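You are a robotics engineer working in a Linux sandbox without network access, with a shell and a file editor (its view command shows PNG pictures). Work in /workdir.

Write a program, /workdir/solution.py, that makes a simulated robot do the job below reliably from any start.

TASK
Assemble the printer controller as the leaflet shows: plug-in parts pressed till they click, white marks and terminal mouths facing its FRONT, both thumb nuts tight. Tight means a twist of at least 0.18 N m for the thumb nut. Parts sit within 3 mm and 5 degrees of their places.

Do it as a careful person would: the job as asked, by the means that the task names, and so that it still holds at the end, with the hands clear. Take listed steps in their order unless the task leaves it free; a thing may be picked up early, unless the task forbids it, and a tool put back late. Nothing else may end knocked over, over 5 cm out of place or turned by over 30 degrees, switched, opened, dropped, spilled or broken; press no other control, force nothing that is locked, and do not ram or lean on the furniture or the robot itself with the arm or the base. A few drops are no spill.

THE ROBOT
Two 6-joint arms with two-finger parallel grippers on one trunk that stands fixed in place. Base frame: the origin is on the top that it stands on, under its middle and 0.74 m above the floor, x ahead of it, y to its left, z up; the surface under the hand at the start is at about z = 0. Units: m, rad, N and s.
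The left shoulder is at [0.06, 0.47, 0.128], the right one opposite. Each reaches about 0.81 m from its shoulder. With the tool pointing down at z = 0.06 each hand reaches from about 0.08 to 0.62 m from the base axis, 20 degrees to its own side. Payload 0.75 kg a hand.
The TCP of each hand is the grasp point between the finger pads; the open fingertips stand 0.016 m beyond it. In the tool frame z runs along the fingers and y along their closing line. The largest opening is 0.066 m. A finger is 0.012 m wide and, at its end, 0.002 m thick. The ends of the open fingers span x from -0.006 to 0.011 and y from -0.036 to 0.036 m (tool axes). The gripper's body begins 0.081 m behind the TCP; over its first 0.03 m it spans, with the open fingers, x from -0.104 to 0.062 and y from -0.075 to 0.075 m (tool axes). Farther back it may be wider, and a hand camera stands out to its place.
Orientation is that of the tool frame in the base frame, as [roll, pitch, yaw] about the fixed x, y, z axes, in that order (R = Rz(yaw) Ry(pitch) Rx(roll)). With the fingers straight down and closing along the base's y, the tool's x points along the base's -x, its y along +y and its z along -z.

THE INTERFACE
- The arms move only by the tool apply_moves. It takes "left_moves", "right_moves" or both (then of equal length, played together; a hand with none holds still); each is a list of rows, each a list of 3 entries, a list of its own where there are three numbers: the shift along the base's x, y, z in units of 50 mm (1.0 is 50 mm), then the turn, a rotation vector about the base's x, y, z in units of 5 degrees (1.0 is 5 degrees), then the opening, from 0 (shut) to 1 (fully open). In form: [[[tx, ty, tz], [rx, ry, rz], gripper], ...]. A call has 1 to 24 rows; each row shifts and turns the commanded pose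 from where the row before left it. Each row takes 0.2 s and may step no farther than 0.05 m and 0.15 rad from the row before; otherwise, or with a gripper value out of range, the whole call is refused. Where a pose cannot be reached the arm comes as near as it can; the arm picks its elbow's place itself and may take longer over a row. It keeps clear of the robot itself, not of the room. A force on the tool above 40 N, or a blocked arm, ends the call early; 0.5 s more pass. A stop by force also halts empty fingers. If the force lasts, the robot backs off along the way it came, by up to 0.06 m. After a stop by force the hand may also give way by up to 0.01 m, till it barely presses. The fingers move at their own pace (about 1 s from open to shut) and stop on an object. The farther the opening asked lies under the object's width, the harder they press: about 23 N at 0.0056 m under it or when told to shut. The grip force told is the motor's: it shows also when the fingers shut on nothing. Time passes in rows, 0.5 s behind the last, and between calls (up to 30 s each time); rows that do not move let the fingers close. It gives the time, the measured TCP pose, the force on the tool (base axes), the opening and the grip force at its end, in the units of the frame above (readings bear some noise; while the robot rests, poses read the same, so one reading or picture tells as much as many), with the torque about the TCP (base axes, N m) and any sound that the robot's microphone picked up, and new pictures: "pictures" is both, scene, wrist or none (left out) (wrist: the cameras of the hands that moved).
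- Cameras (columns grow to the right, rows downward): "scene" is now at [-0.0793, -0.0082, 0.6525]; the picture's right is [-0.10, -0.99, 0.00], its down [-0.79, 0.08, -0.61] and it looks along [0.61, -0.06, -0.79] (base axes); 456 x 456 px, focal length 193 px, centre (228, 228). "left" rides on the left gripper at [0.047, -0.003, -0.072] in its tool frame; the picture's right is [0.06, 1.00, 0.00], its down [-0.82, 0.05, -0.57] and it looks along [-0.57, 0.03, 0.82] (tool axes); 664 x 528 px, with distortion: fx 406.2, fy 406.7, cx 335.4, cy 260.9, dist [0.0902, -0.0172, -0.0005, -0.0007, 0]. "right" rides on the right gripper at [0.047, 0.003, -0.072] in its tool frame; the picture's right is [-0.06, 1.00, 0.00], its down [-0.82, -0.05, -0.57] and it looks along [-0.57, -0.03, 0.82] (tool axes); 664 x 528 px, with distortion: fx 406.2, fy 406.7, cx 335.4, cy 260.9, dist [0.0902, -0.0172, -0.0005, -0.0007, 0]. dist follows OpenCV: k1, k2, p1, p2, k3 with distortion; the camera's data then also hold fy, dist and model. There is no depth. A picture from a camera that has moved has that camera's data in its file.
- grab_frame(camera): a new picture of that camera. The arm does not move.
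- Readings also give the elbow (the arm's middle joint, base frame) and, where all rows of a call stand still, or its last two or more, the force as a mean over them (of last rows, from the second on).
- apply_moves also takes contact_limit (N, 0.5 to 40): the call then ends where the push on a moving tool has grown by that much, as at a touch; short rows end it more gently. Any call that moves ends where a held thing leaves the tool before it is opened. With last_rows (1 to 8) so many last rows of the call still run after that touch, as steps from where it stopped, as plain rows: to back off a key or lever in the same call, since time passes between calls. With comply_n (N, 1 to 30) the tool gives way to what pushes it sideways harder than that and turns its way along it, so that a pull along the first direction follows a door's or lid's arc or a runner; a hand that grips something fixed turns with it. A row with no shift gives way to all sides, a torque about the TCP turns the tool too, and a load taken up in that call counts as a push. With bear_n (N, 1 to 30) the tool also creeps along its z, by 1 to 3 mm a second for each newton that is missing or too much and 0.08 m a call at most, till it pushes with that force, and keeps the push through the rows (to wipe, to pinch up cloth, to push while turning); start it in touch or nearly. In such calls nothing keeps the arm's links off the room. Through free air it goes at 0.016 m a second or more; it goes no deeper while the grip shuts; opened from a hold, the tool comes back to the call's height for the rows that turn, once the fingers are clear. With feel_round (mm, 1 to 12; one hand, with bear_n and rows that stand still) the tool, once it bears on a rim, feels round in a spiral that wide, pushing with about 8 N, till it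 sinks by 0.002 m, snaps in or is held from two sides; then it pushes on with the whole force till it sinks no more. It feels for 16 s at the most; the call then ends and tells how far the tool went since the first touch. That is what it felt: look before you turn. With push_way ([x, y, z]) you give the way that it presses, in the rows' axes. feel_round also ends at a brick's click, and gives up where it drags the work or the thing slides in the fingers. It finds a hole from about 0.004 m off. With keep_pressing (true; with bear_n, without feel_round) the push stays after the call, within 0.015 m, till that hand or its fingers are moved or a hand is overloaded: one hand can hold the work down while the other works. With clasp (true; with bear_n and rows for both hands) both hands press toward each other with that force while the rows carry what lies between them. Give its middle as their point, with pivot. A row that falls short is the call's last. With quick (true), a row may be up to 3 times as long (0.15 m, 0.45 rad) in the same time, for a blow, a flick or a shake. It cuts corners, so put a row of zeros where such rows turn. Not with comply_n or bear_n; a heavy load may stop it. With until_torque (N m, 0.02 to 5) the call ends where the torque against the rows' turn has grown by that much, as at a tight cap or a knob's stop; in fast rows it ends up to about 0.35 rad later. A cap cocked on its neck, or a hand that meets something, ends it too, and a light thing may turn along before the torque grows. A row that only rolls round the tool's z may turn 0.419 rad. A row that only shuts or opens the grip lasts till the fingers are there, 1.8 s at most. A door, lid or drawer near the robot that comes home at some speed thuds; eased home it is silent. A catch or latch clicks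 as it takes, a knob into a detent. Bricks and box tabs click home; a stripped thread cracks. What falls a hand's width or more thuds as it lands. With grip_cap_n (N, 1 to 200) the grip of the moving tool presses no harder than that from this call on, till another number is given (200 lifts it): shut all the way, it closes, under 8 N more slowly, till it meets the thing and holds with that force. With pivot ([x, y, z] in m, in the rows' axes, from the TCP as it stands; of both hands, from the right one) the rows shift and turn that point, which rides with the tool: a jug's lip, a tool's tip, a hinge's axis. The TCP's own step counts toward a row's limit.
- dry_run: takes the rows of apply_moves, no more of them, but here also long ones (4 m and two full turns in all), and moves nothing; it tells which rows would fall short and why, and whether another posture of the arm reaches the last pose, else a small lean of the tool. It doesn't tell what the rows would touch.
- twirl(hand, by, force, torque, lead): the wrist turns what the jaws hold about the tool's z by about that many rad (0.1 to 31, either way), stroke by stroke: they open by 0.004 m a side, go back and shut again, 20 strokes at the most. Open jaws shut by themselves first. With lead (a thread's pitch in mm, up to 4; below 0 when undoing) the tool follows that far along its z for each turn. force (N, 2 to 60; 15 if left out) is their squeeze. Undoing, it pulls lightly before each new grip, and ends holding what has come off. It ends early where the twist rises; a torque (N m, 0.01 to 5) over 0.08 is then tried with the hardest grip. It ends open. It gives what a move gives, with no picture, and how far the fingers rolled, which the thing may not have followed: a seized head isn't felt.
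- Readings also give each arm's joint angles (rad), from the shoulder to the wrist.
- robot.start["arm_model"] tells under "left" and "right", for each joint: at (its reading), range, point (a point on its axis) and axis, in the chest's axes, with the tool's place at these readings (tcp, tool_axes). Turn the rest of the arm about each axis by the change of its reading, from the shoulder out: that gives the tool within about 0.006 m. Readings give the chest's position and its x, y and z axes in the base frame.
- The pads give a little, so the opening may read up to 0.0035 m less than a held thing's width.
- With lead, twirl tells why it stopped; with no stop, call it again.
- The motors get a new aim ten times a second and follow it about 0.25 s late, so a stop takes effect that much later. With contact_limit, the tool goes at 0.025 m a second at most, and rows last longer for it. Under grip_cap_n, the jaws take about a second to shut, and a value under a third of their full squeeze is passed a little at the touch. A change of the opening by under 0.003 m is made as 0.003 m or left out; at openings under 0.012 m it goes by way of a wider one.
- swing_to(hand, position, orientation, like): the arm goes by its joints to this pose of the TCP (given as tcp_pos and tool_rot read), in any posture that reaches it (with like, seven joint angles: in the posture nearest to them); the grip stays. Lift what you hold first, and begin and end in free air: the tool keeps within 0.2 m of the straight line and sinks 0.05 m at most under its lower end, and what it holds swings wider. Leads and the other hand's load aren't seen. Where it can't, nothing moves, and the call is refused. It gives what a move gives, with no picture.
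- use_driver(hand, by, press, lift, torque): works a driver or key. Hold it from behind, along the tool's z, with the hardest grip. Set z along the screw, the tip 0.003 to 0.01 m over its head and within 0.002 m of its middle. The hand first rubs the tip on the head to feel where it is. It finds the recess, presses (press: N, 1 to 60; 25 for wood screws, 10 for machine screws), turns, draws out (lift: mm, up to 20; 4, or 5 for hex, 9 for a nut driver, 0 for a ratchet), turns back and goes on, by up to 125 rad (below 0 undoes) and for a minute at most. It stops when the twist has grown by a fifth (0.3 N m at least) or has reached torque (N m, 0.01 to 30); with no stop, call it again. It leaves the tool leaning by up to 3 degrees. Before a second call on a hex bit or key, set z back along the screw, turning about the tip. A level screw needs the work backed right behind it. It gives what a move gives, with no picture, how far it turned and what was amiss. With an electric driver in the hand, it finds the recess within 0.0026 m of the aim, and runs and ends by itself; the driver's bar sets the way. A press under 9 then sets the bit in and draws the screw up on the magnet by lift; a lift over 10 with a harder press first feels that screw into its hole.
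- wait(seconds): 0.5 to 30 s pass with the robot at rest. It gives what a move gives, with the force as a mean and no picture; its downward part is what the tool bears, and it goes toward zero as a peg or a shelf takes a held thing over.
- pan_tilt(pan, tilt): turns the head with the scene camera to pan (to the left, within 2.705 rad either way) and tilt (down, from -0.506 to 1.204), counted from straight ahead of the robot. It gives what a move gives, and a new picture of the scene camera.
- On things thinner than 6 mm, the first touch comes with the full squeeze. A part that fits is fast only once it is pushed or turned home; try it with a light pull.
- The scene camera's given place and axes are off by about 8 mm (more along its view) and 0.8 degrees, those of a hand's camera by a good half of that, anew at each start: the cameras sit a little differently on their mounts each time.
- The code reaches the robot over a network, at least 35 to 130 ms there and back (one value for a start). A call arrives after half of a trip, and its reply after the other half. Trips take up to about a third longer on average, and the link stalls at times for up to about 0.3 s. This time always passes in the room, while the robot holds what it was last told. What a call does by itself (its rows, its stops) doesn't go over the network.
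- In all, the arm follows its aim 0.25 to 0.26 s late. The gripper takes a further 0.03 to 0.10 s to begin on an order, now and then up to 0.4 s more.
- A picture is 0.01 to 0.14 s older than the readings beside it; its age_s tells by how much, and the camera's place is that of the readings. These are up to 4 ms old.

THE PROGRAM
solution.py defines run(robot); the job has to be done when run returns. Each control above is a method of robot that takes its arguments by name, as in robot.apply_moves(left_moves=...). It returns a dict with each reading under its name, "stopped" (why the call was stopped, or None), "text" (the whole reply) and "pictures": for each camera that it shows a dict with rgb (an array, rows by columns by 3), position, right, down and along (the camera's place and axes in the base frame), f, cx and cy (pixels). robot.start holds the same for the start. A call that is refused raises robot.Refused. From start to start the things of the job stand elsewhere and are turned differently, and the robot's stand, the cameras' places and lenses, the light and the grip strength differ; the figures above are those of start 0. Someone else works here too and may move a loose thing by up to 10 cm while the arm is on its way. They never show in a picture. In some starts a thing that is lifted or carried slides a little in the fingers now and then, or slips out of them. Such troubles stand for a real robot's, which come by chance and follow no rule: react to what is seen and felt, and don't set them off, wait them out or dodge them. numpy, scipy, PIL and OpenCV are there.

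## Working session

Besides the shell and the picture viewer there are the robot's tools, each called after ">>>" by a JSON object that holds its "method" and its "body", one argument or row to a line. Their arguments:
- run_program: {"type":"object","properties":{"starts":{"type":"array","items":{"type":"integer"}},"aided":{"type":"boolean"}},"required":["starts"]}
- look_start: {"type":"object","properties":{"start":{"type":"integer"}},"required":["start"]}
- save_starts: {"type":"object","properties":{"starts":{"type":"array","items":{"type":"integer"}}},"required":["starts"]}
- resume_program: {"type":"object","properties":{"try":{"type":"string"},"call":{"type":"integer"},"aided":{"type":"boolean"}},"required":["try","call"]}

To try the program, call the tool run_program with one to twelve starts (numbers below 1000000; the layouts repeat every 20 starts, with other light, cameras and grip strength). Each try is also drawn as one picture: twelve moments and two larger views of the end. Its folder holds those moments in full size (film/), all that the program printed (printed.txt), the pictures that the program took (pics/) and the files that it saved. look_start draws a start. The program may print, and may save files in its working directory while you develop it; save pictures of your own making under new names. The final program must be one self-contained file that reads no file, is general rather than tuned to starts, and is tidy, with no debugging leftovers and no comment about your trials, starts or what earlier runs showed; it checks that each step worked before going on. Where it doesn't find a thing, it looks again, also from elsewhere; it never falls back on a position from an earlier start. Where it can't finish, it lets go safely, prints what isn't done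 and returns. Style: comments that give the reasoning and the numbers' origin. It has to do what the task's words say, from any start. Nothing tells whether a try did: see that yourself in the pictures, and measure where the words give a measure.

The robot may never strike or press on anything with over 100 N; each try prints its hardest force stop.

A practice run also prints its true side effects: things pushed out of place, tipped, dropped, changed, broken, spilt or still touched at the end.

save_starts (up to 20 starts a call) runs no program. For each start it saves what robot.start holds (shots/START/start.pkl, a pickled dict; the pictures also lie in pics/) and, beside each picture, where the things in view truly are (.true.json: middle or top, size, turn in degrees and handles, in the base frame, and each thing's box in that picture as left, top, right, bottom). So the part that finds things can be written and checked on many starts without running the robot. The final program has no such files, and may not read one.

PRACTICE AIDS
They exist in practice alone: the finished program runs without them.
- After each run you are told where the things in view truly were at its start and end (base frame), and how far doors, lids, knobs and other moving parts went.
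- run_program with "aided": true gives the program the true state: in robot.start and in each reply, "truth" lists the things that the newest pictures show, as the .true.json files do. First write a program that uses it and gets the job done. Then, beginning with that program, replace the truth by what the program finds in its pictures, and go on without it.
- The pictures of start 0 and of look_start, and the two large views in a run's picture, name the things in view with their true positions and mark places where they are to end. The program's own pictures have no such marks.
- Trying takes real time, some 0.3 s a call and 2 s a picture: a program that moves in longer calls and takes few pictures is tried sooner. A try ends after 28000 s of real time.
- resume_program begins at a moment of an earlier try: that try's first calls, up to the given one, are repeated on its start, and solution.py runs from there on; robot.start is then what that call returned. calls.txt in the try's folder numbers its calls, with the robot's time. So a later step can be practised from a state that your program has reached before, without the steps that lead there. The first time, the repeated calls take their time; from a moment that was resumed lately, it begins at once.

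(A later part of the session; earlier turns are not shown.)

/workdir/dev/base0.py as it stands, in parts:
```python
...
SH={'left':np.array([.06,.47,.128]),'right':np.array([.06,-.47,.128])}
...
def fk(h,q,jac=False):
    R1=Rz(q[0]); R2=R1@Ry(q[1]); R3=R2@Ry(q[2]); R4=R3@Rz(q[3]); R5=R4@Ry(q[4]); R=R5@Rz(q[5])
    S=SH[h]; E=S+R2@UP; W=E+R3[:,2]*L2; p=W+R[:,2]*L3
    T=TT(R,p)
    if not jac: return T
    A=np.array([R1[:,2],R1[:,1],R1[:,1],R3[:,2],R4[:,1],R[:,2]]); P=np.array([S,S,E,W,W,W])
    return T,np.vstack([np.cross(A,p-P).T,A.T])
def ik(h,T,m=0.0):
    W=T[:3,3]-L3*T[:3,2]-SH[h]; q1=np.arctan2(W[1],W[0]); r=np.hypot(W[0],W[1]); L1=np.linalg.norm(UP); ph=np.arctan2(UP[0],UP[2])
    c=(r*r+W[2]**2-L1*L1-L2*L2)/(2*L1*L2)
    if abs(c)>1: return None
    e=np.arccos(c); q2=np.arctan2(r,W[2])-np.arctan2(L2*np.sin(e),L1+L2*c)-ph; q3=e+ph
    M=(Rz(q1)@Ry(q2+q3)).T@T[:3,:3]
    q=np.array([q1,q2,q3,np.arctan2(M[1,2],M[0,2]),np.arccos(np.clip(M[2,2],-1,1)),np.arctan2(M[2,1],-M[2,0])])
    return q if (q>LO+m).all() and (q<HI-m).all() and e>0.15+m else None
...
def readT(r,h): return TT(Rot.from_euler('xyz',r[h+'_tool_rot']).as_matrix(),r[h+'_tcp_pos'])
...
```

```bash
cd /workdir/dev; cat ba0.py cal0.py t9.py t10.py; cat ../solution.py; ls ../pics ../runs/006_start1 ../runs/006_start1/pics | head -100
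```

```text
from geo0 import *
def ba(make,P,free,obs,Rs=(6,4,3,3,2),step=1.5,shared=None,fitK=False,verbose=True,prior=.02):
    """obs: list of [view,M]; free poses per view; P dict in mm"""
    P=dict(P)
    for R in Rs:
        S=Solid(make(P),step); dS=[(Solid(make({**P,k:P[k]+.01}),step,S.counts).P-S.P)/.01 for k in free]
        data=[]
        for v,M in obs:
            i,n,m=S.edges(v,M); uv=v.proj(app(M,S.P[i])); d,w=seek(v,uv,n,R); data.append((i,n,uv+d[:,None]*n,w))
        x=np.zeros(len(free))
        for it in range(4):
            X=S.P+sum(a*b for a,b in zip(x,dS)) if free else S.P
            H=np.eye(len(free))*prior; g=np.zeros(len(free)); keep=[]; es=[]
            for (v,M),(i,n,tgt,w) in zip(obs,data):
                Pc=app(M,X[i]); e=((tgt-v.proj(Pc))*n).sum(1); piv=Pc.mean(0); J=jac(v,Pc,n,piv)
                Jp=np.array([(J[:,:3]*(d[i]@M[:3,:3].T)).sum(1) for d in dS]).T.reshape(len(i),len(free))
                W=w/(1+(e/(R/(2+it)))**2)**2
                A=np.linalg.inv(J.T@(J*W[:,None])+np.eye(6)*1e-3); Bm=J.T@(Jp*W[:,None]); b=J.T@(W*e)
                H+=Jp.T@(Jp*W[:,None])-Bm.T@A@Bm; g+=Jp.T@(W*e)-Bm.T@A@b; keep.append((A,Bm,b,piv)); es.append(e[w>0])
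            dx=np.linalg.solve(H,g) if free else x; x=x+dx
            for o,(A,Bm,b,piv) in zip(obs,keep):
                y=A@(b-Bm@dx); Q=rot(y[3:]); o[1]=TT(Q,piv-Q@piv+y[:3])@o[1]
        for k,a in zip(free,x): P[k]+=a
    if verbose:
        print({k:round(float(P[k]),2) for k in free}); print('inl',np.round([np.mean(np.abs(e)<.7) for e in es],2))
    return P
def fingermask(vs):
    st=np.array([v.img.max(2) for v in vs]); fm=cv2.dilate((np.percentile(st,85,axis=0)<105).astype(np.uint8),np.ones((9,9)))>0
    for v in vs: v.valid&=~fm
    return fm
def board(P):
    p=[cbox(0,0,192,124,-P['t'],0,1)]
    for k in range(5):
        x=(k-2)*P['dp']; p+=frame(x,P['dy'],P['dw'],P['dd'],P['dt'],0,P['dh'],2)+[cbox(x,P['my'],P['mw'],P['md'],0,.05,3)]
    p+=frame(P['nx'],P['ny'],P['nw'],P['nd'],P['dt'],0,P['nh'],2)+[cbox(P['nx'],P['nmy'],P['mw'],P['md'],0,.05,3)]
    p+=frame(P['f1'],P['fy'],P['fw'],P['fd'],P['ft'],0,P['fh'],4)+frame(P['f2'],P['fy'],P['fw'],P['fd'],P['ft'],0,P['fh'],5)
    for k in range(4): p+=frame((k-1.5)*P['tp'],P['ty'],P['tw'],P['td'],P['tt'],0,P['th'],6)
    p+=[cbox(P['cx'],P['cy'],P['cw'],P['cw'],0,P['ch'],2)]
    for s in (-1,1): p+=[cyl(s*P['hx'],P['hy'],P['hd'],0,.05,7),cyl(s*P['kx'],P['ky'],P['kd'],0,P['kh'],2)]
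    p+=[cbox(P['sx'],P['sy'],8*P['sp']+P['st'],P['sd'],0,P['sb'],8)]+[cbox(P['sx']+(k-4)*P['sp'],P['sy'],P['st'],P['sd'],P['sb'],P['sh'],8) for k in range(9)]
    return p
from ba0 import *
from scipy.optimize import least_squares
SIG=np.r_[np.radians([1.5,.7,.7,4,1.5,1.5]),.004,.004,.006,np.radians([.4,.4,.4]),.006,.006,.003,np.radians([.4,.4,.5])]
def truetool(h,x,read):
    q=ik(h,read,-1); return TT(rot(x[15:18]),x[12:15])@fk(h,q+x[:6])
def truecam(h,x,read,C): return truetool(h,x,read)@C@TT(rot(x[9:12]),x[6:9])
def calib(h,data,C,x0=None):
    def f(z):
        r=[]
        for read,T in data:
            D=inv(truecam(h,z*SIG,read,C))@T; pv=np.array([0,0,.2]); r+=[(D[:3,:3]@pv+D[:3,3]-pv)/4e-4,rv(D[:3,:3])/.003]
        return np.r_[np.concatenate(r),z]
    z=least_squares(f,np.zeros(18) if x0 is None else x0/SIG,loss='soft_l1',f_scale=2).x
    return z*SIG,f(z)[:-18].reshape(-1,6)
def nominalC(log,h):
    Cs=[inv(readT(r,h))@camT(r['pictures'][h]) for r in log if h in r.get('pictures',{})]
    return TT(Rot.from_matrix([c[:3,:3] for c in Cs]).mean().as_matrix(),np.mean([c[:3,3] for c in Cs],0))
def coarse(S,v,M,span=8,step=.7,top=4):
    i,n,m=S.edges(v,M); k=np.linspace(0,len(i)-1,min(len(i),300)).astype(int); i=i[k]; n=n[k]
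    gx=cv2.Sobel(v.img,-1,1,0)/8; gy=cv2.Sobel(v.img,-1,0,1)/8; maps=[]
    for a in np.arange(8)*np.pi/8:
        G=np.linalg.norm(gx*np.cos(a)+gy*np.sin(a),axis=2); H=np.linalg.norm(-gx*np.sin(a)+gy*np.cos(a),axis=2)
        e=(G>9)&(G>2*H)&v.valid; d=cv2.distanceTransform((~e).astype(np.uint8),cv2.DIST_L2,3); maps.append(np.where(v.valid,np.exp(-d/5),.3))
    maps=np.array(maps,np.float32); b=np.round(np.arctan2(n[:,1],n[:,0])/np.pi*8).astype(int)%8
    g=np.radians(np.arange(-span,span+.01,step)); W=np.array(np.meshgrid(g,g,g[::2])).reshape(3,-1).T; R=rot(W).astype(np.float32)
    X=R@app(M,S.P[i]).T.astype(np.float32); u=(X[:,0]/X[:,2]*v.f[0]+v.c[0]).clip(0,v.w-1).astype(int); w=(X[:,1]/X[:,2]*v.f[1]+v.c[1]).clip(0,v.h-1).astype(int)
    sc=maps[b,w,u].mean(1); out=[]
    for _ in range(top):
        j=sc.argmax(); out.append(TT(rot(W[j]))@M); sc[np.linalg.norm(W-W[j],axis=1)<.04]=0
    return out
def kit(P):
    p=[cbox(0,0,740,300,-9,0,1)]
    for k in range(5): p+=frame(P['dx']+k*P['dp'],P['dy'],P['dw'],P['dd'],P['t'],0,P['dh'],2)
    p+=frame(P['nx'],P['ny'],P['nw'],P['nd'],P['t'],0,P['dh'],2)
    for k in range(2): p+=frame(P['fx']+k*P['fp'],P['fy'],P['fw'],P['fd'],P['t'],0,P['fh'],2)
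    for k in range(4): p+=frame(P['tx']+k*P['tp'],P['ty'],P['tw'],P['td'],P['t'],0,P['th'],2)
    return p
def ba2(make,P,free,sets,Rs=(5,4,3,3,2,2),step=.6,sig=(.0004,.0004,.0005),prior=.02):
    "sets: list of [T(model->world), views]; cameras calibrated, each may shift a little"
    P=dict(P); off={id(v):np.zeros(3) for _,vs in sets for v in vs}; nf=len(free); Wp=np.diag((.5/np.array(sig))**2)
    def MM(T,v): return TT(p=off[id(v)])@inv(v.T)@T
    for R in Rs:
        S=Solid(make(P),step); dS=[(Solid(make({**P,k:P[k]+.01}),step,S.counts).P-S.P)/.01 for k in free]; data={}
        for T,vs in sets:
            for v in vs:
                M=MM(T,v); i,n,m=S.edges(v,M); uv=v.proj(app(M,S.P[i])); d,w=seek(v,uv,n,R); data[id(v)]=(i,n,uv+d[:,None]*n,w/4)
        x=np.zeros(nf)
        for it in range(4):
            X=S.P+sum(a*b for a,b in zip(x,dS)); n_=nf+6*len(sets); H=np.eye(n_)*prior; g=np.zeros(n_); keep=[]; es=[]
            for k,(T,vs) in enumerate(sets):
                for v in vs:
                    M=MM(T,v); i,n,tgt,w=data[id(v)]; Pc=app(M,X[i]); e=((tgt-v.proj(Pc))*n).sum(1); J=jac(v,Pc,n,M[:3,3]); Jp=np.zeros((len(i),n_))
                    Jp[:,:nf]=np.array([(J[:,:3]*(d[i]@M[:3,:3].T)).sum(1) for d in dS]).T
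                    Jp[:,nf+6*k:nf+6*k+6]=np.c_[J[:,:3]@M[:3,:3]*1e-3,J[:,3:]@M[:3,:3]*.02]; J=J[:,:3]
                    W=w/(1+(e/(R/(2+it)))**2)**2
                    A=np.linalg.inv(J.T@(J*W[:,None])+Wp); Bm=J.T@(Jp*W[:,None]); b=J.T@(W*e)-Wp@off[id(v)]
                    H+=Jp.T@(Jp*W[:,None])-Bm.T@A@Bm; g+=Jp.T@(W*e)-Bm.T@A@b; keep.append((v,A,Bm,b)); es.append(e[w>0])
            dx=np.linalg.solve(H,g); x=x+dx[:nf]
            for v,A,Bm,b in keep: off[id(v)]=off[id(v)]+A@(b-Bm@dx)
            for k,st in enumerate(sets): y=dx[nf+6*k:nf+6*k+6]; st[0]=st[0]@TT(rot(y[3:]*.02),y[:3]*1e-3)
        for k,a in zip(free,x): P[k]+=a
    print({k:round(float(P[k]),2) for k in free}); print('  inl',np.round([np.mean(np.abs(e)<.7) for e in es],2))
    for T,_ in sets: print('  pose',np.round(T[:3,3]*1e3,1),np.round(Rot.from_matrix(T[:3,:3]).as_euler('xyz',degrees=True),1))
    return P,[(v,MM(T,v)) for T,vs in sets for v in vs]
from cal0 import *
import sys
log=pickle.load(open('/workdir/runs/006_start1/log.pkl','rb'))
x=pickle.load(open('xr1.pkl','rb')); C=nominalC(log,'right')
YZ=np.array([[0,0,1.],[1,0,0],[0,1,0]])  # prism along x
XZ=np.array([[1,0,0.],[0,0,-1],[0,1,0]])
def driver(P):
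    p=[cbox(0,0,P['pw'],P['pd'],P['z0'],P['z1'],1),cbox(0,P['by'],21,25,P['z1'],P['z2'],2),cbox(0,P['my'],P['mw'],P['md'],P['z2'],P['z2']+.05,3)]
    W=4*P['fp']+P['ft']
    return p+[cbox(0,P['hy'],W,P['hd'],P['z2'],P['z3'],4)]+[cbox((k-2)*P['fp'],P['hy'],P['ft'],P['hd'],P['z3'],P['z4'],4) for k in range(5)]
def net(P):
    return [cbox(0,0,17,23,0,6,1),cbox(0,0,22,29,6,7.6,2),cbox(0,P['my'],P['mw'],P['md'],7.6,7.65,3),cbox(0,P['hy'],P['hw'],P['hd'],7.6,P['z4'],4)]
def fuse(P):
    return [cbox(0,0,P['t'],19,P['z1'],19,1),cbox(0,0,P['ct'],P['cw'],P['cz'],P['z1'],1)]+[cbox(0,s*P['by'],P['bt'],P['bw'],P['z0'],P['z1'],2) for s in (-1,1)]
def term(P):
    return [cbox(0,0,18,P['d'],P['z1'],P['z2'],1),cbox(0,P['py'],P['pw'],P['pd'],P['z0'],P['z1'],1)]
def nut(P):
    return [cyl(0,0,P['d'],P['z0'],15,1),cyl(0,0,P['bd'],0,P['bz'],2),cyl(0,0,P['hd'],0,P['bz']+.05,3)]
def pillar(P):
    return [cyl(0,0,P['d'],0,34,1),cyl(0,0,P['hd'],0,34.05,3)]
def views(tag): 
    vs=[View(r['pictures']['right'],truecam('right',x,readT(r,'right'),C)) for r in log[1:] if r['tag']==tag]
    return vs
def pose(c,R,hz): return TT(R,np.array(c)-R[:,2]*hz)
d=np.radians
jobs=dict(
 driver=(driver,dict(pw=17,pd=19,z0=0,z1=6,z2=7.6,by=0,my=-10.4,mw=14,md=4,fp=3.2,ft=1.3,hy=1.3,hd=14.6,z3=10.6,z4=20.2),['z1','by'],[('driver',pose([.347,-.322,.0195],Rz(d(150)),.0105)),('driver2',pose([.514,-.291,.013],Rz(d(118))@Rx(d(60)),.0105))]),
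 net=(net,dict(my=-12.5,mw=14,md=4,hy=1.8,hw=17,hd=20,z4=17.6),[],[('net',pose([.305,-.175,.021],Rz(d(-90)),.009))]),
 fuse=(fuse,dict(t=6,z1=6.5,ct=4,cw=5,cz=1.5,by=5.2,bt=1,bw=5,z0=0),['ct','bt'],[('fuse',pose([.471,-.227,.012],Rz(d(-94-90))@Rx(d(90))@Rz(d(90)),.0095))]),
 term=(term,dict(d=13,z1=7,z2=22,py=0,pw=14,pd=8,z0=0),['z2'],[('term',pose([.211,-.3,.0155],Rz(d(21))@Rx(d(90)),.011))]),
 nut=(nut,dict(d=25,z0=3,bd=9,bz=15.2,hd=6.2),[],[('nut',pose([.421,-.261,.0165],np.eye(3),.0075))]),
 pillar=(pillar,dict(d=14,hd=7),[],[('pillar',pose([.341,-.208,.026],np.eye(3),.017))]))
ims=[]
for name,(mk,P,fix,sets) in jobs.items():
    print(name); P,obs=ba2(mk,P,[k for k in P if k not in fix],[[T,views(tag)] for tag,T in sets])
    S=Solid(mk(P),.3)
    for v,M in [obs[k] for k in ((0,2,6) if name in('fuse','nut') else ())]:
        u=(v.proj(app(M,[0,0,.011]))*3).astype(int); ims.append(np.pad(draw(S,v,M,3),((300,300),(300,300),(0,0)))[u[1]+150:u[1]+450,u[0]+150:u[0]+450])
ch=[(255*(r['pictures'][r['hand']]['rgb'][::-1,::-1]/255.)**.7).astype(np.uint8)[64:,32:632] for r in log[1:] if r['tag']=='chassis']
save('a',np.vstack([tile(ims,6),tile([ch[k] for k in (1,4,7,11,14,17)],3)]))
from cal0 import *
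log=pickle.load(open('/workdir/runs/006_start1/log.pkl','rb'))
X={'right':pickle.load(open('xr1.pkl','rb')),'left':pickle.load(open('xl1.pkl','rb'))}; C={h:nominalC(log,h) for h in X}
def views(tag,h):
    vs=[View(r['pictures'][h],truecam(h,X[h],readT(r,h),C[h])) for r in log[1:] if r['tag']==tag and r['hand']==h]
    al=[View(r['pictures'][h]) for r in log[1:] if r['hand']==h and h in r.get('pictures',{}) and r[h+'_grip_width']>.06]; fm=fingermask(al)
    for v in vs: v.valid&=~fm
    return vs
def chassis(P):
    p=[cbox(0,0,216,148,0,P['t'],1)]+frame(0,0,P['w'],P['d'],P['wt'],P['t'],P['h'],1)
    for y in (P['r0'],P['r1'],P['r2']): p+=[cbox(0,y,P['rl'],P['rw'],P['t'],P['rh'],2)]
    for s in (-1,1): p+=[cyl(s*84,P['sy'],P['hd'],P['t'],P['hh'],3,6,smooth=False,ph=P['ph']/5),cyl(s*84,P['sy'],P['sd'],P['hh'],P['sh'],4)]
    return p
def bridge(P):
    return [cbox(0,0,192,44,0,P['t'],1),cbox(0,P['fy'],P['fw'],P['fw'],P['t'],P['fh'],2),cyl(0,P['fy'],P['cd'],P['t'],P['fh']+.05,4)]+[cyl(s*84,P['hy'],P['hd'],0,P['t']+.05,3) for s in(-1,1)]
Rk=Rz(-np.pi/2); ims=[]
vs=views('chassis','right')+views('chassis','left')
P=dict(t=3,w=202,d=134,wt=4,h=15,r0=-55,r1=0,r2=55,rl=184,rw=6,rh=9,sy=40,hd=12,hh=9,ph=0,sd=6,sh=64)
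P,obs=ba2(chassis,P,list(P),[[TT(Rk,[.345,0,.009]),vs]],(8,6,5,4,3,3,2,2),step=1.2,sig=(.0007,.0007,.0007))
S=Solid(chassis(P),.5); ims+=[(255*(draw(S,*obs[k],k=2)/255.)**.6).astype(np.uint8)[:800,200:1200] for k in (4,14)]
P=dict(t=3,fy=0,fw=40,fh=16,cd=13,hy=0,hd=7.5)
P,obs=ba2(bridge,P,list(P),[[TT(Rk,[.425,.25,.019]),views('bridge','left')]],(8,6,5,4,3,3,2,2),step=1)
P=pickle.load(open('Pboard.pkl','rb')); P.update(t=2,dp=27,tp=36,dy=42,ty=-44,ny=-2,fy=-2,nx=-66,f1=46,f2=74,hx=84,hy=40,kx=84,ky=-44,st=1.4,sp=4,sx=0,sy=-3,sd=18,sh=22,dt=1.8,dw=21,dd=23,dh=7,nh=7,th=7,fh=7,ft=1.8,tt=1.8,sb=3)
P,obs=ba2(board,P,[k for k in P if k not in('t','dp','tp','st')],[[TT(Rk,[.278,.25,.021]),views('board','left')]],(3,3,2,2),step=1)
save('a',tile(ims,2))
import sys; sys.path.insert(0,'/workdir/dev')
from base0 import *
def run(robot):
    g=Rig(robot); rng=np.random.default_rng(2)
    def around(h,c,n,d0,d1,tag,zmin=.06,tl=(-40,30)):
        poses=[]; k=0
        while len(poses)<n and k<5000:
            k+=1
            T=g.lookT(h,c,rng.uniform(d0,d1),rng.uniform(-180,180),rng.uniform(*tl),rng.uniform(-25,25))
            q=ik(h,T,.05)
            corners=np.array([[x,y,z,1] for x in(-.104,.062) for y in(-.075,.075) for z in(-.081,-.14)]+[[0,y,.016,1] for y in(-.04,.04)])@T.T
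            if q is not None and corners[:,2].min()>zmin and (corners[:,0]-.35*corners[:,2]).max()<.52 and np.hypot(corners[:,0],corners[:,1]).min()>.1 and all(abs(q[5]-p[0])>3/n for p in poses): poses.append((q[5],T))
        poses.sort(key=lambda a:a[0]*(1 if ik(h,g.cmd[h],-1)[5]<0 else -1))
        for _,T in poses: g.goq(h,T,pics='wrist',tag=tag)
        T=g.cmd[h].copy(); T[2,3]+=.04; g.goq(h,T)
    g.goq('right',TT(DOWN,[.3,-.25,.15]),pics='wrist',tag='kit')
    for tag,c in (('driver',[.347,-.322,.02]),('net',[.305,-.175,.02]),('fuse',[.471,-.227,.012]),('nut',[.421,-.261,.017]),('term',[.211,-.3,.016]),('driver2',[.514,-.291,.013]),('pillar',[.341,-.208,.03])):
        around('right',c,8,.125,.15,tag,.055,(-35,35))
    around('right',[.345,-.04,.03],10,.18,.28,'chassis',.095)
    for op in (1,.6,.3,.12,0):
        g.goq('right',TT(Ry(.3)@DOWN,[.2,-.25,.12]),g=op); g.path('right',[g.cmd['right']]*4,pics='wrist',tag='fingers')
    g.goq('right',TT(DOWN,[.3,-.35,.2]),g=1)
    around('left',[.425,.25,.03],10,.17,.25,'bridge',.07)
    around('left',[.345,.04,.03],10,.18,.28,'chassis',.095)
    around('left',[.278,.25,.03],10,.14,.2,'board',.07)
    g.goq('left',TT(DOWN,[.3,.3,.2]))
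    # the right gripper, seen by the left camera
    g.goq('right',TT(DOWN,[.28,-.12,.15]))
    T=g.lookT('left',[.28,-.12,.24],.36,-90,50); g.goq('left',T)
    for yaw in (0,45,90,135,180-20,-45,-90):
        g.goq('right',TT(Rz(np.radians(yaw))@DOWN,[.28,-.12,.15])); g.path('left',[g.cmd['left']],pics='wrist',tag='gripper')
    g.save()
../pics:
a.png
b.png
c.png
d.png
scenes0.png
scenes1.png

../runs/006_start1:
calls.txt
film
film.png
log.pkl
pics
printed.txt
solution.py

../runs/006_start1/pics:
000_left.json
000_left.png
000_right.json
000_right.png
000_scene.json
000_scene.png
001_right.json
001_right.png
002_right.json
002_right.png
003_right.json
003_right.png
005_right.json
005_right.png
006_right.json
006_right.png
007_right.json
007_right.png
009_right.json
009_right.png
010_right.json
010_right.png
011_right.json
011_right.png
014_right.json
014_right.png
015_right.json
015_right.png
016_right.json
016_right.png
018_right.json
018_right.png
019_right.json
019_right.png
020_right.json
020_right.png
022_right.json
022_right.png
023_right.json
023_right.png
026_right.json
026_right.png
027_right.json
027_right.png
028_right.json
028_right.png
029_right.json
029_right.png
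031_right.json
031_right.png
033_right.json
033_right.png
034_right.json
034_right.png
035_right.json
035_right.png
038_right.json
038_right.png
039_right.json
039_right.png
040_right.json
040_right.png
041_right.json
041_right.png
043_right.json
043_right.png
044_right.json
044_right.png
045_right.json
045_right.png
047_right.json
047_right.png
049_right.json
049_right.png
050_right.json
050_right.png
052_right.json
052_right.png
053_right.json
053_right.png
054_right.json
054_right.png
```

View /workdir/start0/pics/000_scene.png

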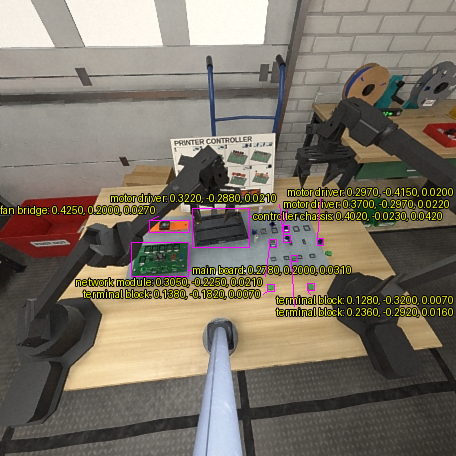

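```bash
cd /workdir; ls shots/1/pics; python3 - <<'E'
import json,glob
d=json.load(open(sorted(glob.glob('shots/1/pics/*scene*.true.json'))[0]))
print(json.dumps(d)[:2500])
E
```

```text
000_left.json
000_left.png
000_left.true.json
000_right.json
000_right.png
000_right.true.json
000_scene.json
000_scene.png
000_scene.true.json
{"time_s": 0.0, "things": [{"name": "controller chassis", "centre": [0.345, 0.0, 0.042], "size": [0.216, 0.148, 0.066], "yaw": -90.0, "tilt": 0, "foot_top_z": [0.009, 0.075], "box": [192, 171, 246, 207]}, {"name": "main board", "centre": [0.278, 0.25, 0.031], "size": [0.192, 0.124, 0.024], "yaw": -90.0, "tilt": 0, "foot_top_z": [0.019, 0.043], "box": [129, 192, 181, 222]}, {"name": "bridge pillar", "centre": [0.341, -0.208, 0.026], "size": [0.014, 0.014, 0.034], "yaw": -90.0, "tilt": 0, "foot_top_z": [0.009, 0.043]}, {"name": "fan bridge", "centre": [0.425, 0.25, 0.027], "size": [0.192, 0.044, 0.016], "yaw": -90.0, "tilt": 0, "foot_top_z": [0.019, 0.035], "box": [135, 170, 182, 182]}, {"name": "motor driver", "centre": [0.461, -0.013, 0.02], "size": [0.021, 0.025, 0.021], "yaw": -44.0, "tilt": 0, "foot_top_z": [0.009, 0.03]}, {"name": "motor driver", "centre": [0.406, -0.158, 0.02], "size": [0.021, 0.025, 0.021], "yaw": 87.0, "tilt": 0, "foot_top_z": [0.009, 0.03]}, {"name": "motor driver", "centre": [0.398, -0.308, 0.02], "size": [0.021, 0.025, 0.021], "yaw": -23.0, "tilt": 0, "foot_top_z": [0.009, 0.03], "box": [286, 172, 293, 179]}, {"name": "motor driver", "centre": [0.347, -0.322, 0.02], "size": [0.021, 0.025, 0.021], "yaw": 150.0, "tilt": 0, "foot_top_z": [0.009, 0.03], "box": [291, 181, 299, 188]}, {"name": "motor driver", "centre": [0.514, -0.291, 0.013], "size": [0.021, 0.025, 0.021], "yaw": 118.0, "tilt": 60, "foot_top_z": [-0.003, 0.029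]}, {"name": "network module", "centre": [0.305, -0.175, 0.021], "size": [0.022, 0.029, 0.018], "yaw": -90.0, "tilt": 0, "foot_top_z": [0.012, 0.03], "box": [259, 191, 265, 198]}, {"name": "flat fuse", "centre": [0.471, -0.227, 0.012], "size": [0.006, 0.019, 0.019], "yaw": -94.0, "tilt": 90, "foot_top_z": [0.009, 0.015]}, {"name": "flat fuse", "centre": [0.303, -0.373, 0.01], "size": [0.006, 0.019, 0.019], "yaw": -90.0, "tilt": 114, "foot_top_z": [0.0, 0.021]}, {"name": "terminal block", "centre": [0.211, -0.3, 0.016], "size": [0.018, 0.013, 0.022], "yaw": 21.0, "tilt": 90, "foot_top_z": [0.009, 0.022], "box": [294, 211, 301, 217]}, {"name": "terminal block", "centre": [0.05, -0.299, 0.007], "size": [0.018, 0.013, 0.022], "yaw": 94.0, "tilt": 90, "foot_top_z": [0.0, 0.013], "box": [302, 251, 309, 258]}, {"name": "terminal block", "centre": [0.238, -0.355, 0.016], "size": [0.018, 0.013, 0.022], "yaw": -111.0, "tilt": 90, "foot_top_z": [0.009, 0.022], "box": [306, 204, 312, 211]}, {"name": "thumb nut", "centre": [0.
```

```bash
cd /workdir; python3 - <<'E'
import pickle,numpy as np,cv2
log=pickle.load(open('runs/006_start1/log.pkl','rb'))
print(log[5].keys()); print(log[5]['text'])
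ims=[]
for tag in ('driver','net','fuse','nut','term','driver2'):
    r=[r for r in log[1:] if r['tag']==tag][3]
    ims.append(r['pictures']['right']['rgb'])
im=np.vstack([np.hstack(ims[:3]),np.hstack(ims[3:])])
cv2.imwrite('pics/a.png',cv2.resize(im,None,fx=.8,fy=.8,interpolation=cv2.INTER_AREA)[:,:,::-1])
E
```

```text
dict_keys(['stopped', 'text', 'clock', 'left_tcp_pos', 'left_tool_rot', 'left_wrist_force', 'left_ft_torque', 'left_grip_width', 'left_grasp_force', 'left_joint angles', 'left_elbow', 'right_tcp_pos', 'right_tool_rot', 'right_wrist_force', 'right_ft_torque', 'right_grip_width', 'right_grasp_force', 'right_joint angles', 'right_elbow', "right joints allow a turn about the tool's z of", 'chest position', 'chest axes', 'head pan, tilt', 'pictures', 'real', 'hand', 'cmd', 'tag'])
clock: 10.6
left_tcp_pos: [0.3951, 0.4706, 0.2032]
left_tool_rot: [-3.141, -0.014, 3.14]
left_wrist_force: [0.8, 0.8, 0.0]
left_ft_torque: [0.01, 0.06, -0.01]
left_grip_width: 0.0661
left_grasp_force: 0.1
left_joint angles: [-0.002, -0.066, 0.0, 1.733, 0.0, 1.491, -0.003]
left_elbow: [0.0989, 0.47, 0.4308]
right_tcp_pos: [0.3342, -0.3286, 0.0704]
right_tool_rot: [3.115, -0.181, -2.564]
right_wrist_force: [8.1, 4.0, -0.3]
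right_ft_torque: [-0.02, 0.21, -0.06]
right_grip_width: 0.0661
right_grasp_force: 0.0
right_joint angles: [0.471, 0.094, 0.0, 2.016, 0.007, 1.215, -0.108]
right_elbow: [0.138, -0.4299, 0.4211]
right joints allow a turn about the tool's z of: [3.142, -2.793]
chest position: [-0.0, -0.0001, 0.1278]
chest axes: [[1.0, 0.0, 0.0], [0.0, 1.0, 0.0], [0.0, 0.0, 1.0]]
head pan, tilt: [-0.058, 1.173]
```

View /workdir/pics/a.png

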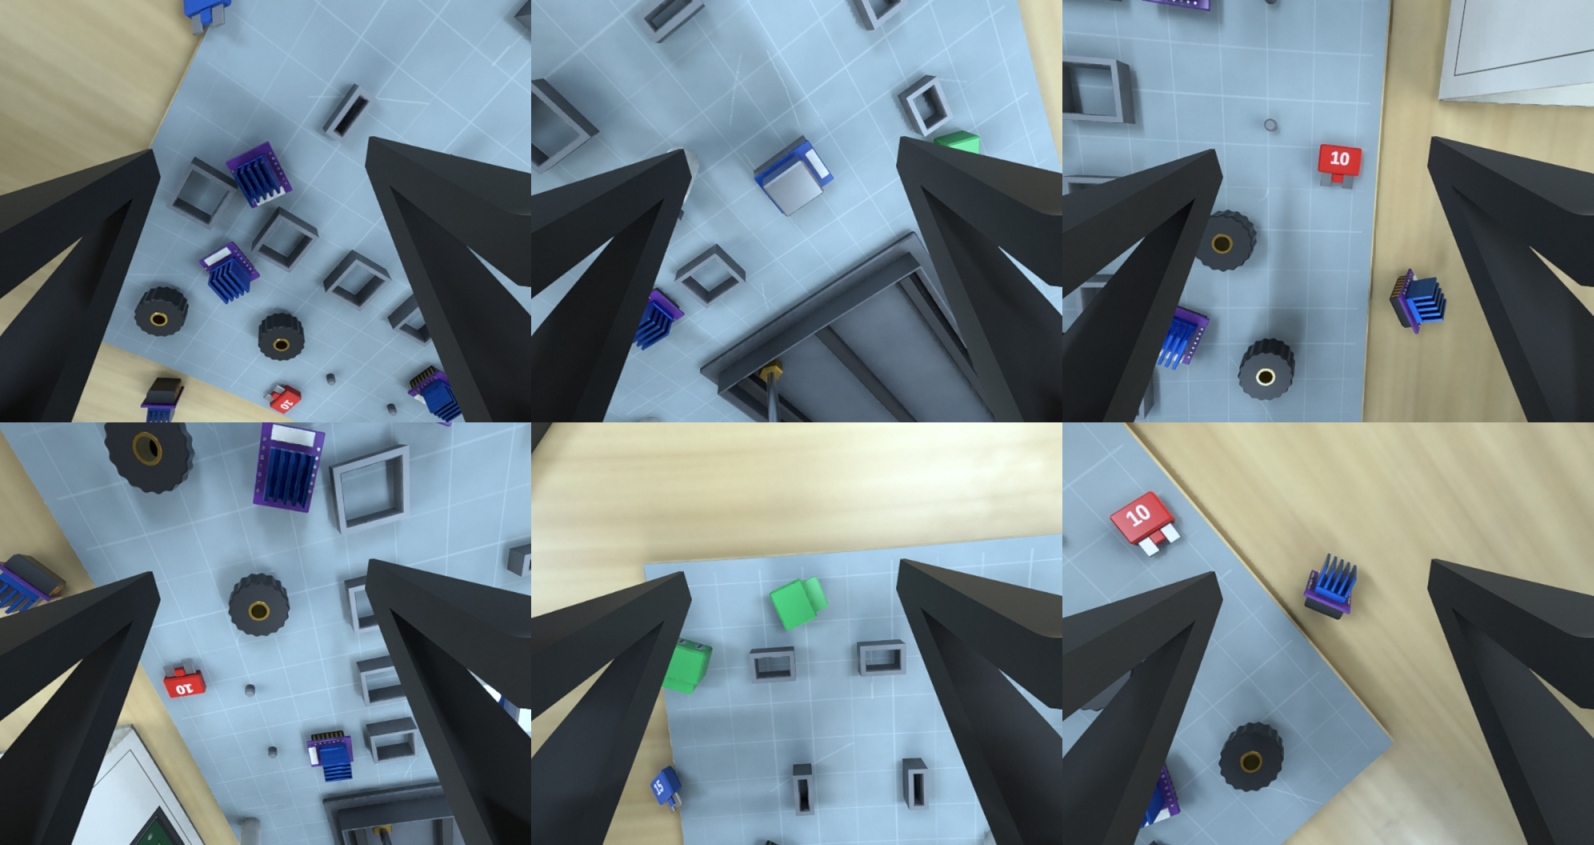

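```bash
cd /workdir; python3 - <<'E'
import json,glob
ab={'controller chassis':'CH','main board':'MB','bridge pillar':'P','fan bridge':'FB','motor driver':'D','network module':'N','flat fuse':'F','terminal block':'T','thumb nut':'U'}
for s in range(20):
    seen={}
    for f in sorted(glob.glob(f'shots/{s}/pics/*.true.json')):
        for t in json.load(open(f))['things']:
            seen[(t['name'],tuple(t['centre']))]=t
    out=[]
    for (n,c),t in sorted(seen.items()):
        if n in ab and ab[n] not in('FB',):
            out.append('%s(%d,%d,%d|%d)'%(ab[n],c[0]*1e3,c[1]*1e3,t['foot_top_z'][0]*1e3,t['tilt']))
        elif n not in ab and s<1: out.append(str(t))
    print(s,' '.join(out))
E
```

```text
0 P(329,-163,9|0) P(475,-210,9|0) CH(402,-23,9|0) F(466,-276,9|90) F(487,-336,9|90) MB(278,200,19|0) D(297,-415,9|0) D(322,-288,9|9) D(366,-165,9|0) D(370,-297,12|0) D(400,-249,9|0) N(305,-225,12|0) T(128,-320,0|90) T(138,-182,0|90) T(236,-292,9|90)
1 P(341,-208,9|0) CH(345,0,9|0) F(303,-373,0|114) F(471,-227,9|90) MB(278,250,19|0) D(347,-322,9|0) D(398,-308,9|0) D(406,-158,9|0) D(461,-13,9|0) D(514,-291,-3|60) N(305,-175,12|0) T(50,-299,0|90) T(211,-300,9|90) T(238,-355,9|90) U(421,-261,9|0)
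2 P(393,-191,9|0) P(470,44,9|0) CH(348,18,9|0) F(404,-268,9|90) MB(282,268,19|0) D(298,-382,-3|105) D(325,-114,9|0) D(346,-292,9|0) D(462,-29,9|0) D(491,-323,9|0) N(307,-157,12|0) T(163,-211,0|90) T(206,-118,9|90) T(212,-219,9|90) T(244,-379,0|90)
3 P(345,-139,9|0) P(414,-164,9|0) CH(349,0,9|0) F(299,-281,9|90) F(339,-248,9|90) MB(282,250,19|0) D(333,-322,9|0) D(396,-210,9|8) D(408,-310,9|0) D(457,-114,9|0) D(490,-347,9|0) N(309,-175,12|0) T(155,-282,0|90) T(219,-361,9|90) T(248,-137,9|90)
4 P(427,-80,9|0) P(432,-132,9|0) CH(299,38,9|0) MB(231,287,19|0) D(292,-327,9|0) D(324,-209,12|0) D(349,-105,9|7) D(425,-33,9|0) D(441,-249,9|0) N(261,-107,9|0) T(28,-203,0|90) T(45,-86,0|90) T(125,-301,0|90) T(157,-260,9|90) U(393,-190,9|0)
5 P(507,-104,-3|90) CH(345,0,9|0) F(505,-290,0|90) MB(278,250,19|0) D(297,-399,-6|117) D(311,-199,9|6) D(353,-364,9|0) D(413,-369,9|0) N(327,-156,8|9) T(68,-138,0|90) T(96,-299,0|90) T(197,-287,9|90) T(200,-358,9|90) U(440,-325,9|0) U(440,-265,9|0)
6 P(342,-130,9|0) P(479,113,9|0) CH(345,0,9|0) F(292,-382,-2|70) F(332,-224,9|90) MB(278,250,19|0) D(374,-367,8|6) D(394,-319,9|0) D(458,-12,9|0) D(478,-189,9|0) D(521,-270,-3|105) N(482,-101,9|0) T(66,-272,0|90) T(108,-118,0|90) T(203,-385,0|90)
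7 P(399,-148,9|0) P(458,34,9|0) CH(345,0,9|0) F(315,-272,9|90) F(398,-313,9|90) MB(278,250,19|0) D(370,-247,12|0) D(390,-363,9|0) D(445,-218,8|25) D(478,-108,9|0) D(522,-309,-6|117) N(463,-58,9|0) T(72,-299,0|90) T(80,-252,0|90) T(150,-164,0|90)
8 P(330,-135,9|0) P(478,65,9|0) CH(345,50,9|0) F(290,-340,0|90) F(483,-285,9|90) MB(278,300,19|0) D(305,-174,9|0) D(331,-266,9|0) D(344,-93,9|0) D(440,-125,9|0) D(518,-226,-3|105) N(449,-65,9|0) T(110,-36,0|90) T(181,-204,0|96) T(203,-283,9|90)
9 P(472,122,9|0) P(486,-48,9|0) CH(345,0,9|0) F(315,-273,9|90) F(395,-373,0|115) MB(278,250,19|0) D(336,-216,9|0) D(346,-143,9|9) D(355,-363,9|0) D(433,-355,9|0) D(512,-324,-3|60) N(295,-138,9|0) T(65,-271,0|90) T(204,-288,9|90) T(236,-132,9|90)
10 P(295,-195,9|0) P(506,91,-1|58) CH(345,0,9|0) F(367,-371,9|90) MB(278,250,19|0) D(294,-343,9|0) D(321,-152,9|8) D(347,-326,9|9) D(454,-159,8|19) D(476,-369,9|0) N(476,-218,9|0) T(149,-246,0|90) T(204,-299,9|90) T(217,-356,9|90) T(251,-131,9|90)
11 P(459,-152,9|0) P(463,44,9|0) CH(345,0,9|0) F(289,-207,9|90) F(486,-242,9|90) MB(278,250,19|0) D(370,-247,12|0) D(416,-208,9|0) D(461,-397,-3|105) D(462,-90,9|0) D(514,-274,-3|105) N(405,-163,9|0) T(123,-175,0|90) T(211,-340,9|90) T(216,-253,9|90)
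12 P(321,-136,9|0) P(428,-168,9|0) CH(295,0,9|0) F(290,-324,9|90) F(338,-368,9|90) MB(228,250,19|0) D(239,-147,9|0) D(396,-44,9|0) D(416,-385,0|0) D(423,-118,9|0) D(433,-330,9|0) N(412,-6,9|0) T(-13,-291,0|90) T(69,-124,0|90) T(151,-384,0|90)
13 P(390,-160,9|0) P(398,-205,9|0) CH(358,-8,9|0) F(244,-367,9|90) F(353,-383,0|90) MB(228,250,19|0) D(278,-316,9|0) D(320,-293,12|0) D(355,-162,9|0) D(391,-368,9|0) D(425,-162,9|0) N(278,-172,8|9) T(92,-215,0|90) T(146,-157,9|90) T(177,-336,9|90)
14 P(444,-28,9|0) P(481,-192,9|0) CH(345,0,9|0) F(445,-305,9|90) MB(278,250,19|0) D(301,-383,0|7) D(308,-278,9|0) D(416,-198,9|0) D(421,-400,-3|105) D(479,-131,9|0) N(484,-70,9|0) T(107,-317,0|90) T(148,-294,0|90) T(150,-160,0|90) T(203,-364,9|90)
15 P(472,136,9|0) P(475,-157,9|0) CH(345,50,9|0) F(329,-283,9|90) F(391,-330,0|90) MB(278,300,19|0) D(291,-343,-3|60) D(318,-217,9|0) D(432,-112,7|27) D(445,-317,9|0) D(460,19,9|0) N(453,90,9|0) T(119,-161,0|90) T(136,-91,0|90) T(176,-244,0|90)
16 P(478,-95,9|0) P(507,-9,-2|69) CH(345,0,9|0) F(321,-381,0|90) MB(278,250,19|0) D(316,-275,9|0) D(337,-181,9|0) D(370,-339,12|0) D(467,42,9|0) D(505,-280,-3|60) N(477,-159,9|0) T(178,-325,0|180) T(199,-194,9|90) T(239,-339,9|90) T(247,-389,0|90)
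17 P(347,-138,9|0) P(425,-145,9|0) CH(345,0,9|0) F(349,-378,-2|74) MB(278,250,19|0) D(294,-358,9|0) D(326,-256,9|0) D(459,-23,9|0) D(478,-122,9|0) D(489,-367,9|0) N(468,45,9|0) T(118,-116,0|90) T(177,-340,-3|60) T(190,-257,9|90) T(226,-388,0|90)
18 P(464,29,9|0) CH(345,0,9|0) F(363,-387,0|90) F(465,-326,9|90) MB(278,250,19|0) D(331,-317,9|0) D(370,-247,12|0) D(370,-201,12|0) D(512,-269,-3|60) N(305,-175,12|0) T(103,-279,0|90) T(160,-268,0|90) U(440,-265,9|0) U(459,-377,-7|52)
19 P(314,-131,9|0) P(459,-55,9|0) CH(357,4,9|0) MB(278,250,19|0) D(294,-358,9|0) D(315,-197,9|8) D(454,-202,9|6) D(482,-267,9|0) D(521,-341,-3|105) N(467,71,9|0) T(154,-343,0|90) T(206,-137,9|90) T(212,-388,0|180) T(253,-293,9|90) U(440,-265,9|0)
```

```bash
cd /workdir/dev; export OMP_NUM_THREADS=1 OPENBLAS_NUM_THREADS=1; cat > e1.py <<'E'
from base0 import *
np.set_printoptions(precision=2,suppress=True,linewidth=200)
for run in ('005_start1','005_start5','005_start16','006_start1'):
  log=pickle.load(open(f'/workdir/runs/{run}/log.pkl','rb'))
  for h in SH:
    prev=ik(h,readT(log[0],h),-1); rows=[]
    for r in log[1:]:
        if r['hand']!=h: continue
        T=readT(r,h); q=ik(h,T,-1); qc=ik(h,r['cmd'],-1); _,J=fk(h,q,True)
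        tau=-J.T@np.r_[r[h+'_wrist_force'],r[h+'_ft_torque']]
        rows.append(np.r_[q,qc-q,q-prev,tau]); prev=q
    A=np.array(rows); print(run,h,len(A))
    for j in range(6):
        m=np.abs(A[:,12+j])>.02; s=np.sign(A[m,12+j]); X=np.c_[s,np.ones(m.sum())]
        c,*_=np.linalg.lstsq(X,A[m,6+j]*1e3,rcond=None); res=A[m,6+j]*1e3-X@c
        X2=np.c_[A[:,6+j],np.ones(len(A))]; k,*_=np.linalg.lstsq(X2,A[:,18+j],rcond=None)
        print('  j%d band %.1f bias %.1f res %.2f mrad | k %.1f tau0 %.2f res %.2f'%(j+1,*c,res.std(),*k,(A[:,18+j]-X2@k).std()))
E
python3 e1.py
```

```text
005_start1 left 31
  j1 band 2.6 bias -1.4 res 7.62 mrad | k -8.9 tau0 0.01 res 0.31
  j2 band 7.6 bias -6.0 res 9.94 mrad | k -0.5 tau0 -0.25 res 0.45
  j3 band 9.6 bias 7.9 res 9.00 mrad | k 130.0 tau0 -1.09 res 1.56
  j4 band 7.0 bias -3.2 res 13.88 mrad | k 0.1 tau0 -0.05 res 0.22
  j5 band 7.3 bias -15.2 res 12.21 mrad | k -17.9 tau0 -0.13 res 1.20
  j6 band 1.3 bias -0.3 res 14.84 mrad | k -1.1 tau0 0.01 res 0.03
005_start1 right 30
  j1 band 1.1 bias 3.3 res 8.14 mrad | k -3.4 tau0 0.02 res 0.47
  j2 band 7.7 bias -0.5 res 7.58 mrad | k -13.8 tau0 -0.12 res 0.49
  j3 band 10.9 bias -6.7 res 7.23 mrad | k 176.9 tau0 1.22 res 1.57
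  j4 band 7.3 bias -5.5 res 13.88 mrad | k 4.2 tau0 -0.01 res 0.30
  j5 band 7.2 bias -7.9 res 10.51 mrad | k -61.0 tau0 -0.33 res 1.29
  j6 band -2.2 bias 11.0 res 15.79 mrad | k -0.6 tau0 0.02 res 0.05
005_start5 left 31
  j1 band 2.6 bias 0.1 res 8.57 mrad | k 2.8 tau0 0.03 res 0.39
  j2 band 7.8 bias -3.9 res 10.94 mrad | k -7.4 tau0 -0.30 res 0.55
  j3 band 11.3 bias 7.4 res 8.68 mrad | k 147.5 tau0 -1.22 res 1.64
  j4 band 6.5 bias -2.1 res 13.43 mrad | k -0.7 tau0 0.00 res 0.24
  j5 band 8.8 bias -20.0 res 10.12 mrad | k -33.8 tau0 -0.62 res 1.29
  j6 band 2.9 bias 0.2 res 15.89 mrad | k -0.1 tau0 0.01 res 0.03
005_start5 right 30
  j1 band 1.7 bias 1.8 res 7.20 mrad | k 4.6 tau0 0.01 res 0.46
  j2 band 7.9 bias -3.6 res 8.27 mrad | k -7.6 tau0 -0.18 res 0.33
  j3 band 9.4 bias 3.2 res 7.14 mrad | k 167.5 tau0 -0.49 res 1.59
  j4 band 8.1 bias -5.4 res 15.75 mrad | k 1.5 tau0 -0.01 res 0.26
  j5 band 7.2 bias -14.6 res 12.69 mrad | k -40.5 tau0 -0.43 res 1.28
  j6 band -9.2 bias 15.4 res 16.21 mrad | k -0.3 tau0 0.01 res 0.04
005_start16 left 31
  j1 band 2.5 bias -2.8 res 11.67 mrad | k -5.4 tau0 0.02 res 0.33
  j2 band 6.2 bias 3.6 res 10.71 mrad | k -4.7 tau0 -0.19 res 0.35
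  j3 band 12.0 bias 13.5 res 11.03 mrad | k 89.5 tau0 -1.18 res 1.51
  j4 band 10.1 bias -0.9 res 19.52 mrad | k -0.9 tau0 -0.00 res 0.18
  j5 band 12.0 bias -31.8 res 15.01 mrad | k -16.6 tau0 -0.33 res 1.18
  j6 band -2.0 bias 1.1 res 22.69 mrad | k -0.6 tau0 0.01 res 0.03
005_start16 right 30
  j1 band 3.1 bias 2.8 res 8.63 mrad | k 3.4 tau0 0.04 res 0.46
  j2 band 7.1 bias -2.9 res 8.33 mrad | k -13.5 tau0 -0.23 res 0.29
  j3 band 9.3 bias 6.5 res 8.70 mrad | k 141.6 tau0 -0.85 res 1.70
  j4 band 8.3 bias -6.2 res 18.13 mrad | k 1.0 tau0 0.01 res 0.25
  j5 band 8.1 bias -18.1 res 14.70 mrad | k -35.8 tau0 -0.50 res 1.18
  j6 band -4.7 bias 12.4 res 19.29 mrad | k -0.9 tau0 0.02 res 0.04
006_start1 left 42
  j1 band 2.3 bias -0.8 res 7.63 mrad | k 18.1 tau0 -0.06 res 0.70
  j2 band 6.3 bias -15.0 res 14.16 mrad | k 5.5 tau0 -0.43 res 0.79
  j3 band 2.6 bias 17.4 res 21.82 mrad | k 19.4 tau0 -0.48 res 2.30
  j4 band 7.2 bias -4.0 res 20.49 mrad | k -0.3 tau0 -0.09 res 0.24
  j5 band 3.9 bias -19.0 res 16.68 mrad | k 1.7 tau0 0.00 res 1.58
  j6 band 5.0 bias 4.2 res 21.70 mrad | k -0.5 tau0 -0.02 res 0.05
006_start1 right 91
  j1 band 2.0 bias -3.0 res 5.26 mrad | k -11.9 tau0 0.01 res 0.51
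  j2 band 9.5 bias -6.2 res 8.54 mrad | k 16.8 tau0 -0.33 res 0.70
  j3 band 8.6 bias 0.5 res 9.33 mrad | k 140.3 tau0 0.01 res 2.14
  j4 band 10.7 bias 1.6 res 18.65 mrad | k -0.7 tau0 -0.03 res 0.17
  j5 band 4.1 bias -14.4 res 14.89 mrad | k -6.6 tau0 -0.03 res 1.59
  j6 band 2.9 bias -7.0 res 19.76 mrad | k -0.5 tau0 -0.00 res 0.05
```

```bash
cd /workdir; python3 - <<'E'
import pickle,numpy as np,cv2
ims=[]
for s in range(20):
    st=pickle.load(open(f'shots/{s}/start.pkl','rb'))
    ims.append(cv2.resize(st['pictures']['right']['rgb'],None,fx=.48,fy=.48,interpolation=cv2.INTER_AREA))
im=np.vstack([np.hstack(ims[k:k+5]) for k in range(0,20,5)])
cv2.imwrite('pics/a.png',im[:,:,::-1])
E
```

```text
(no output)
```

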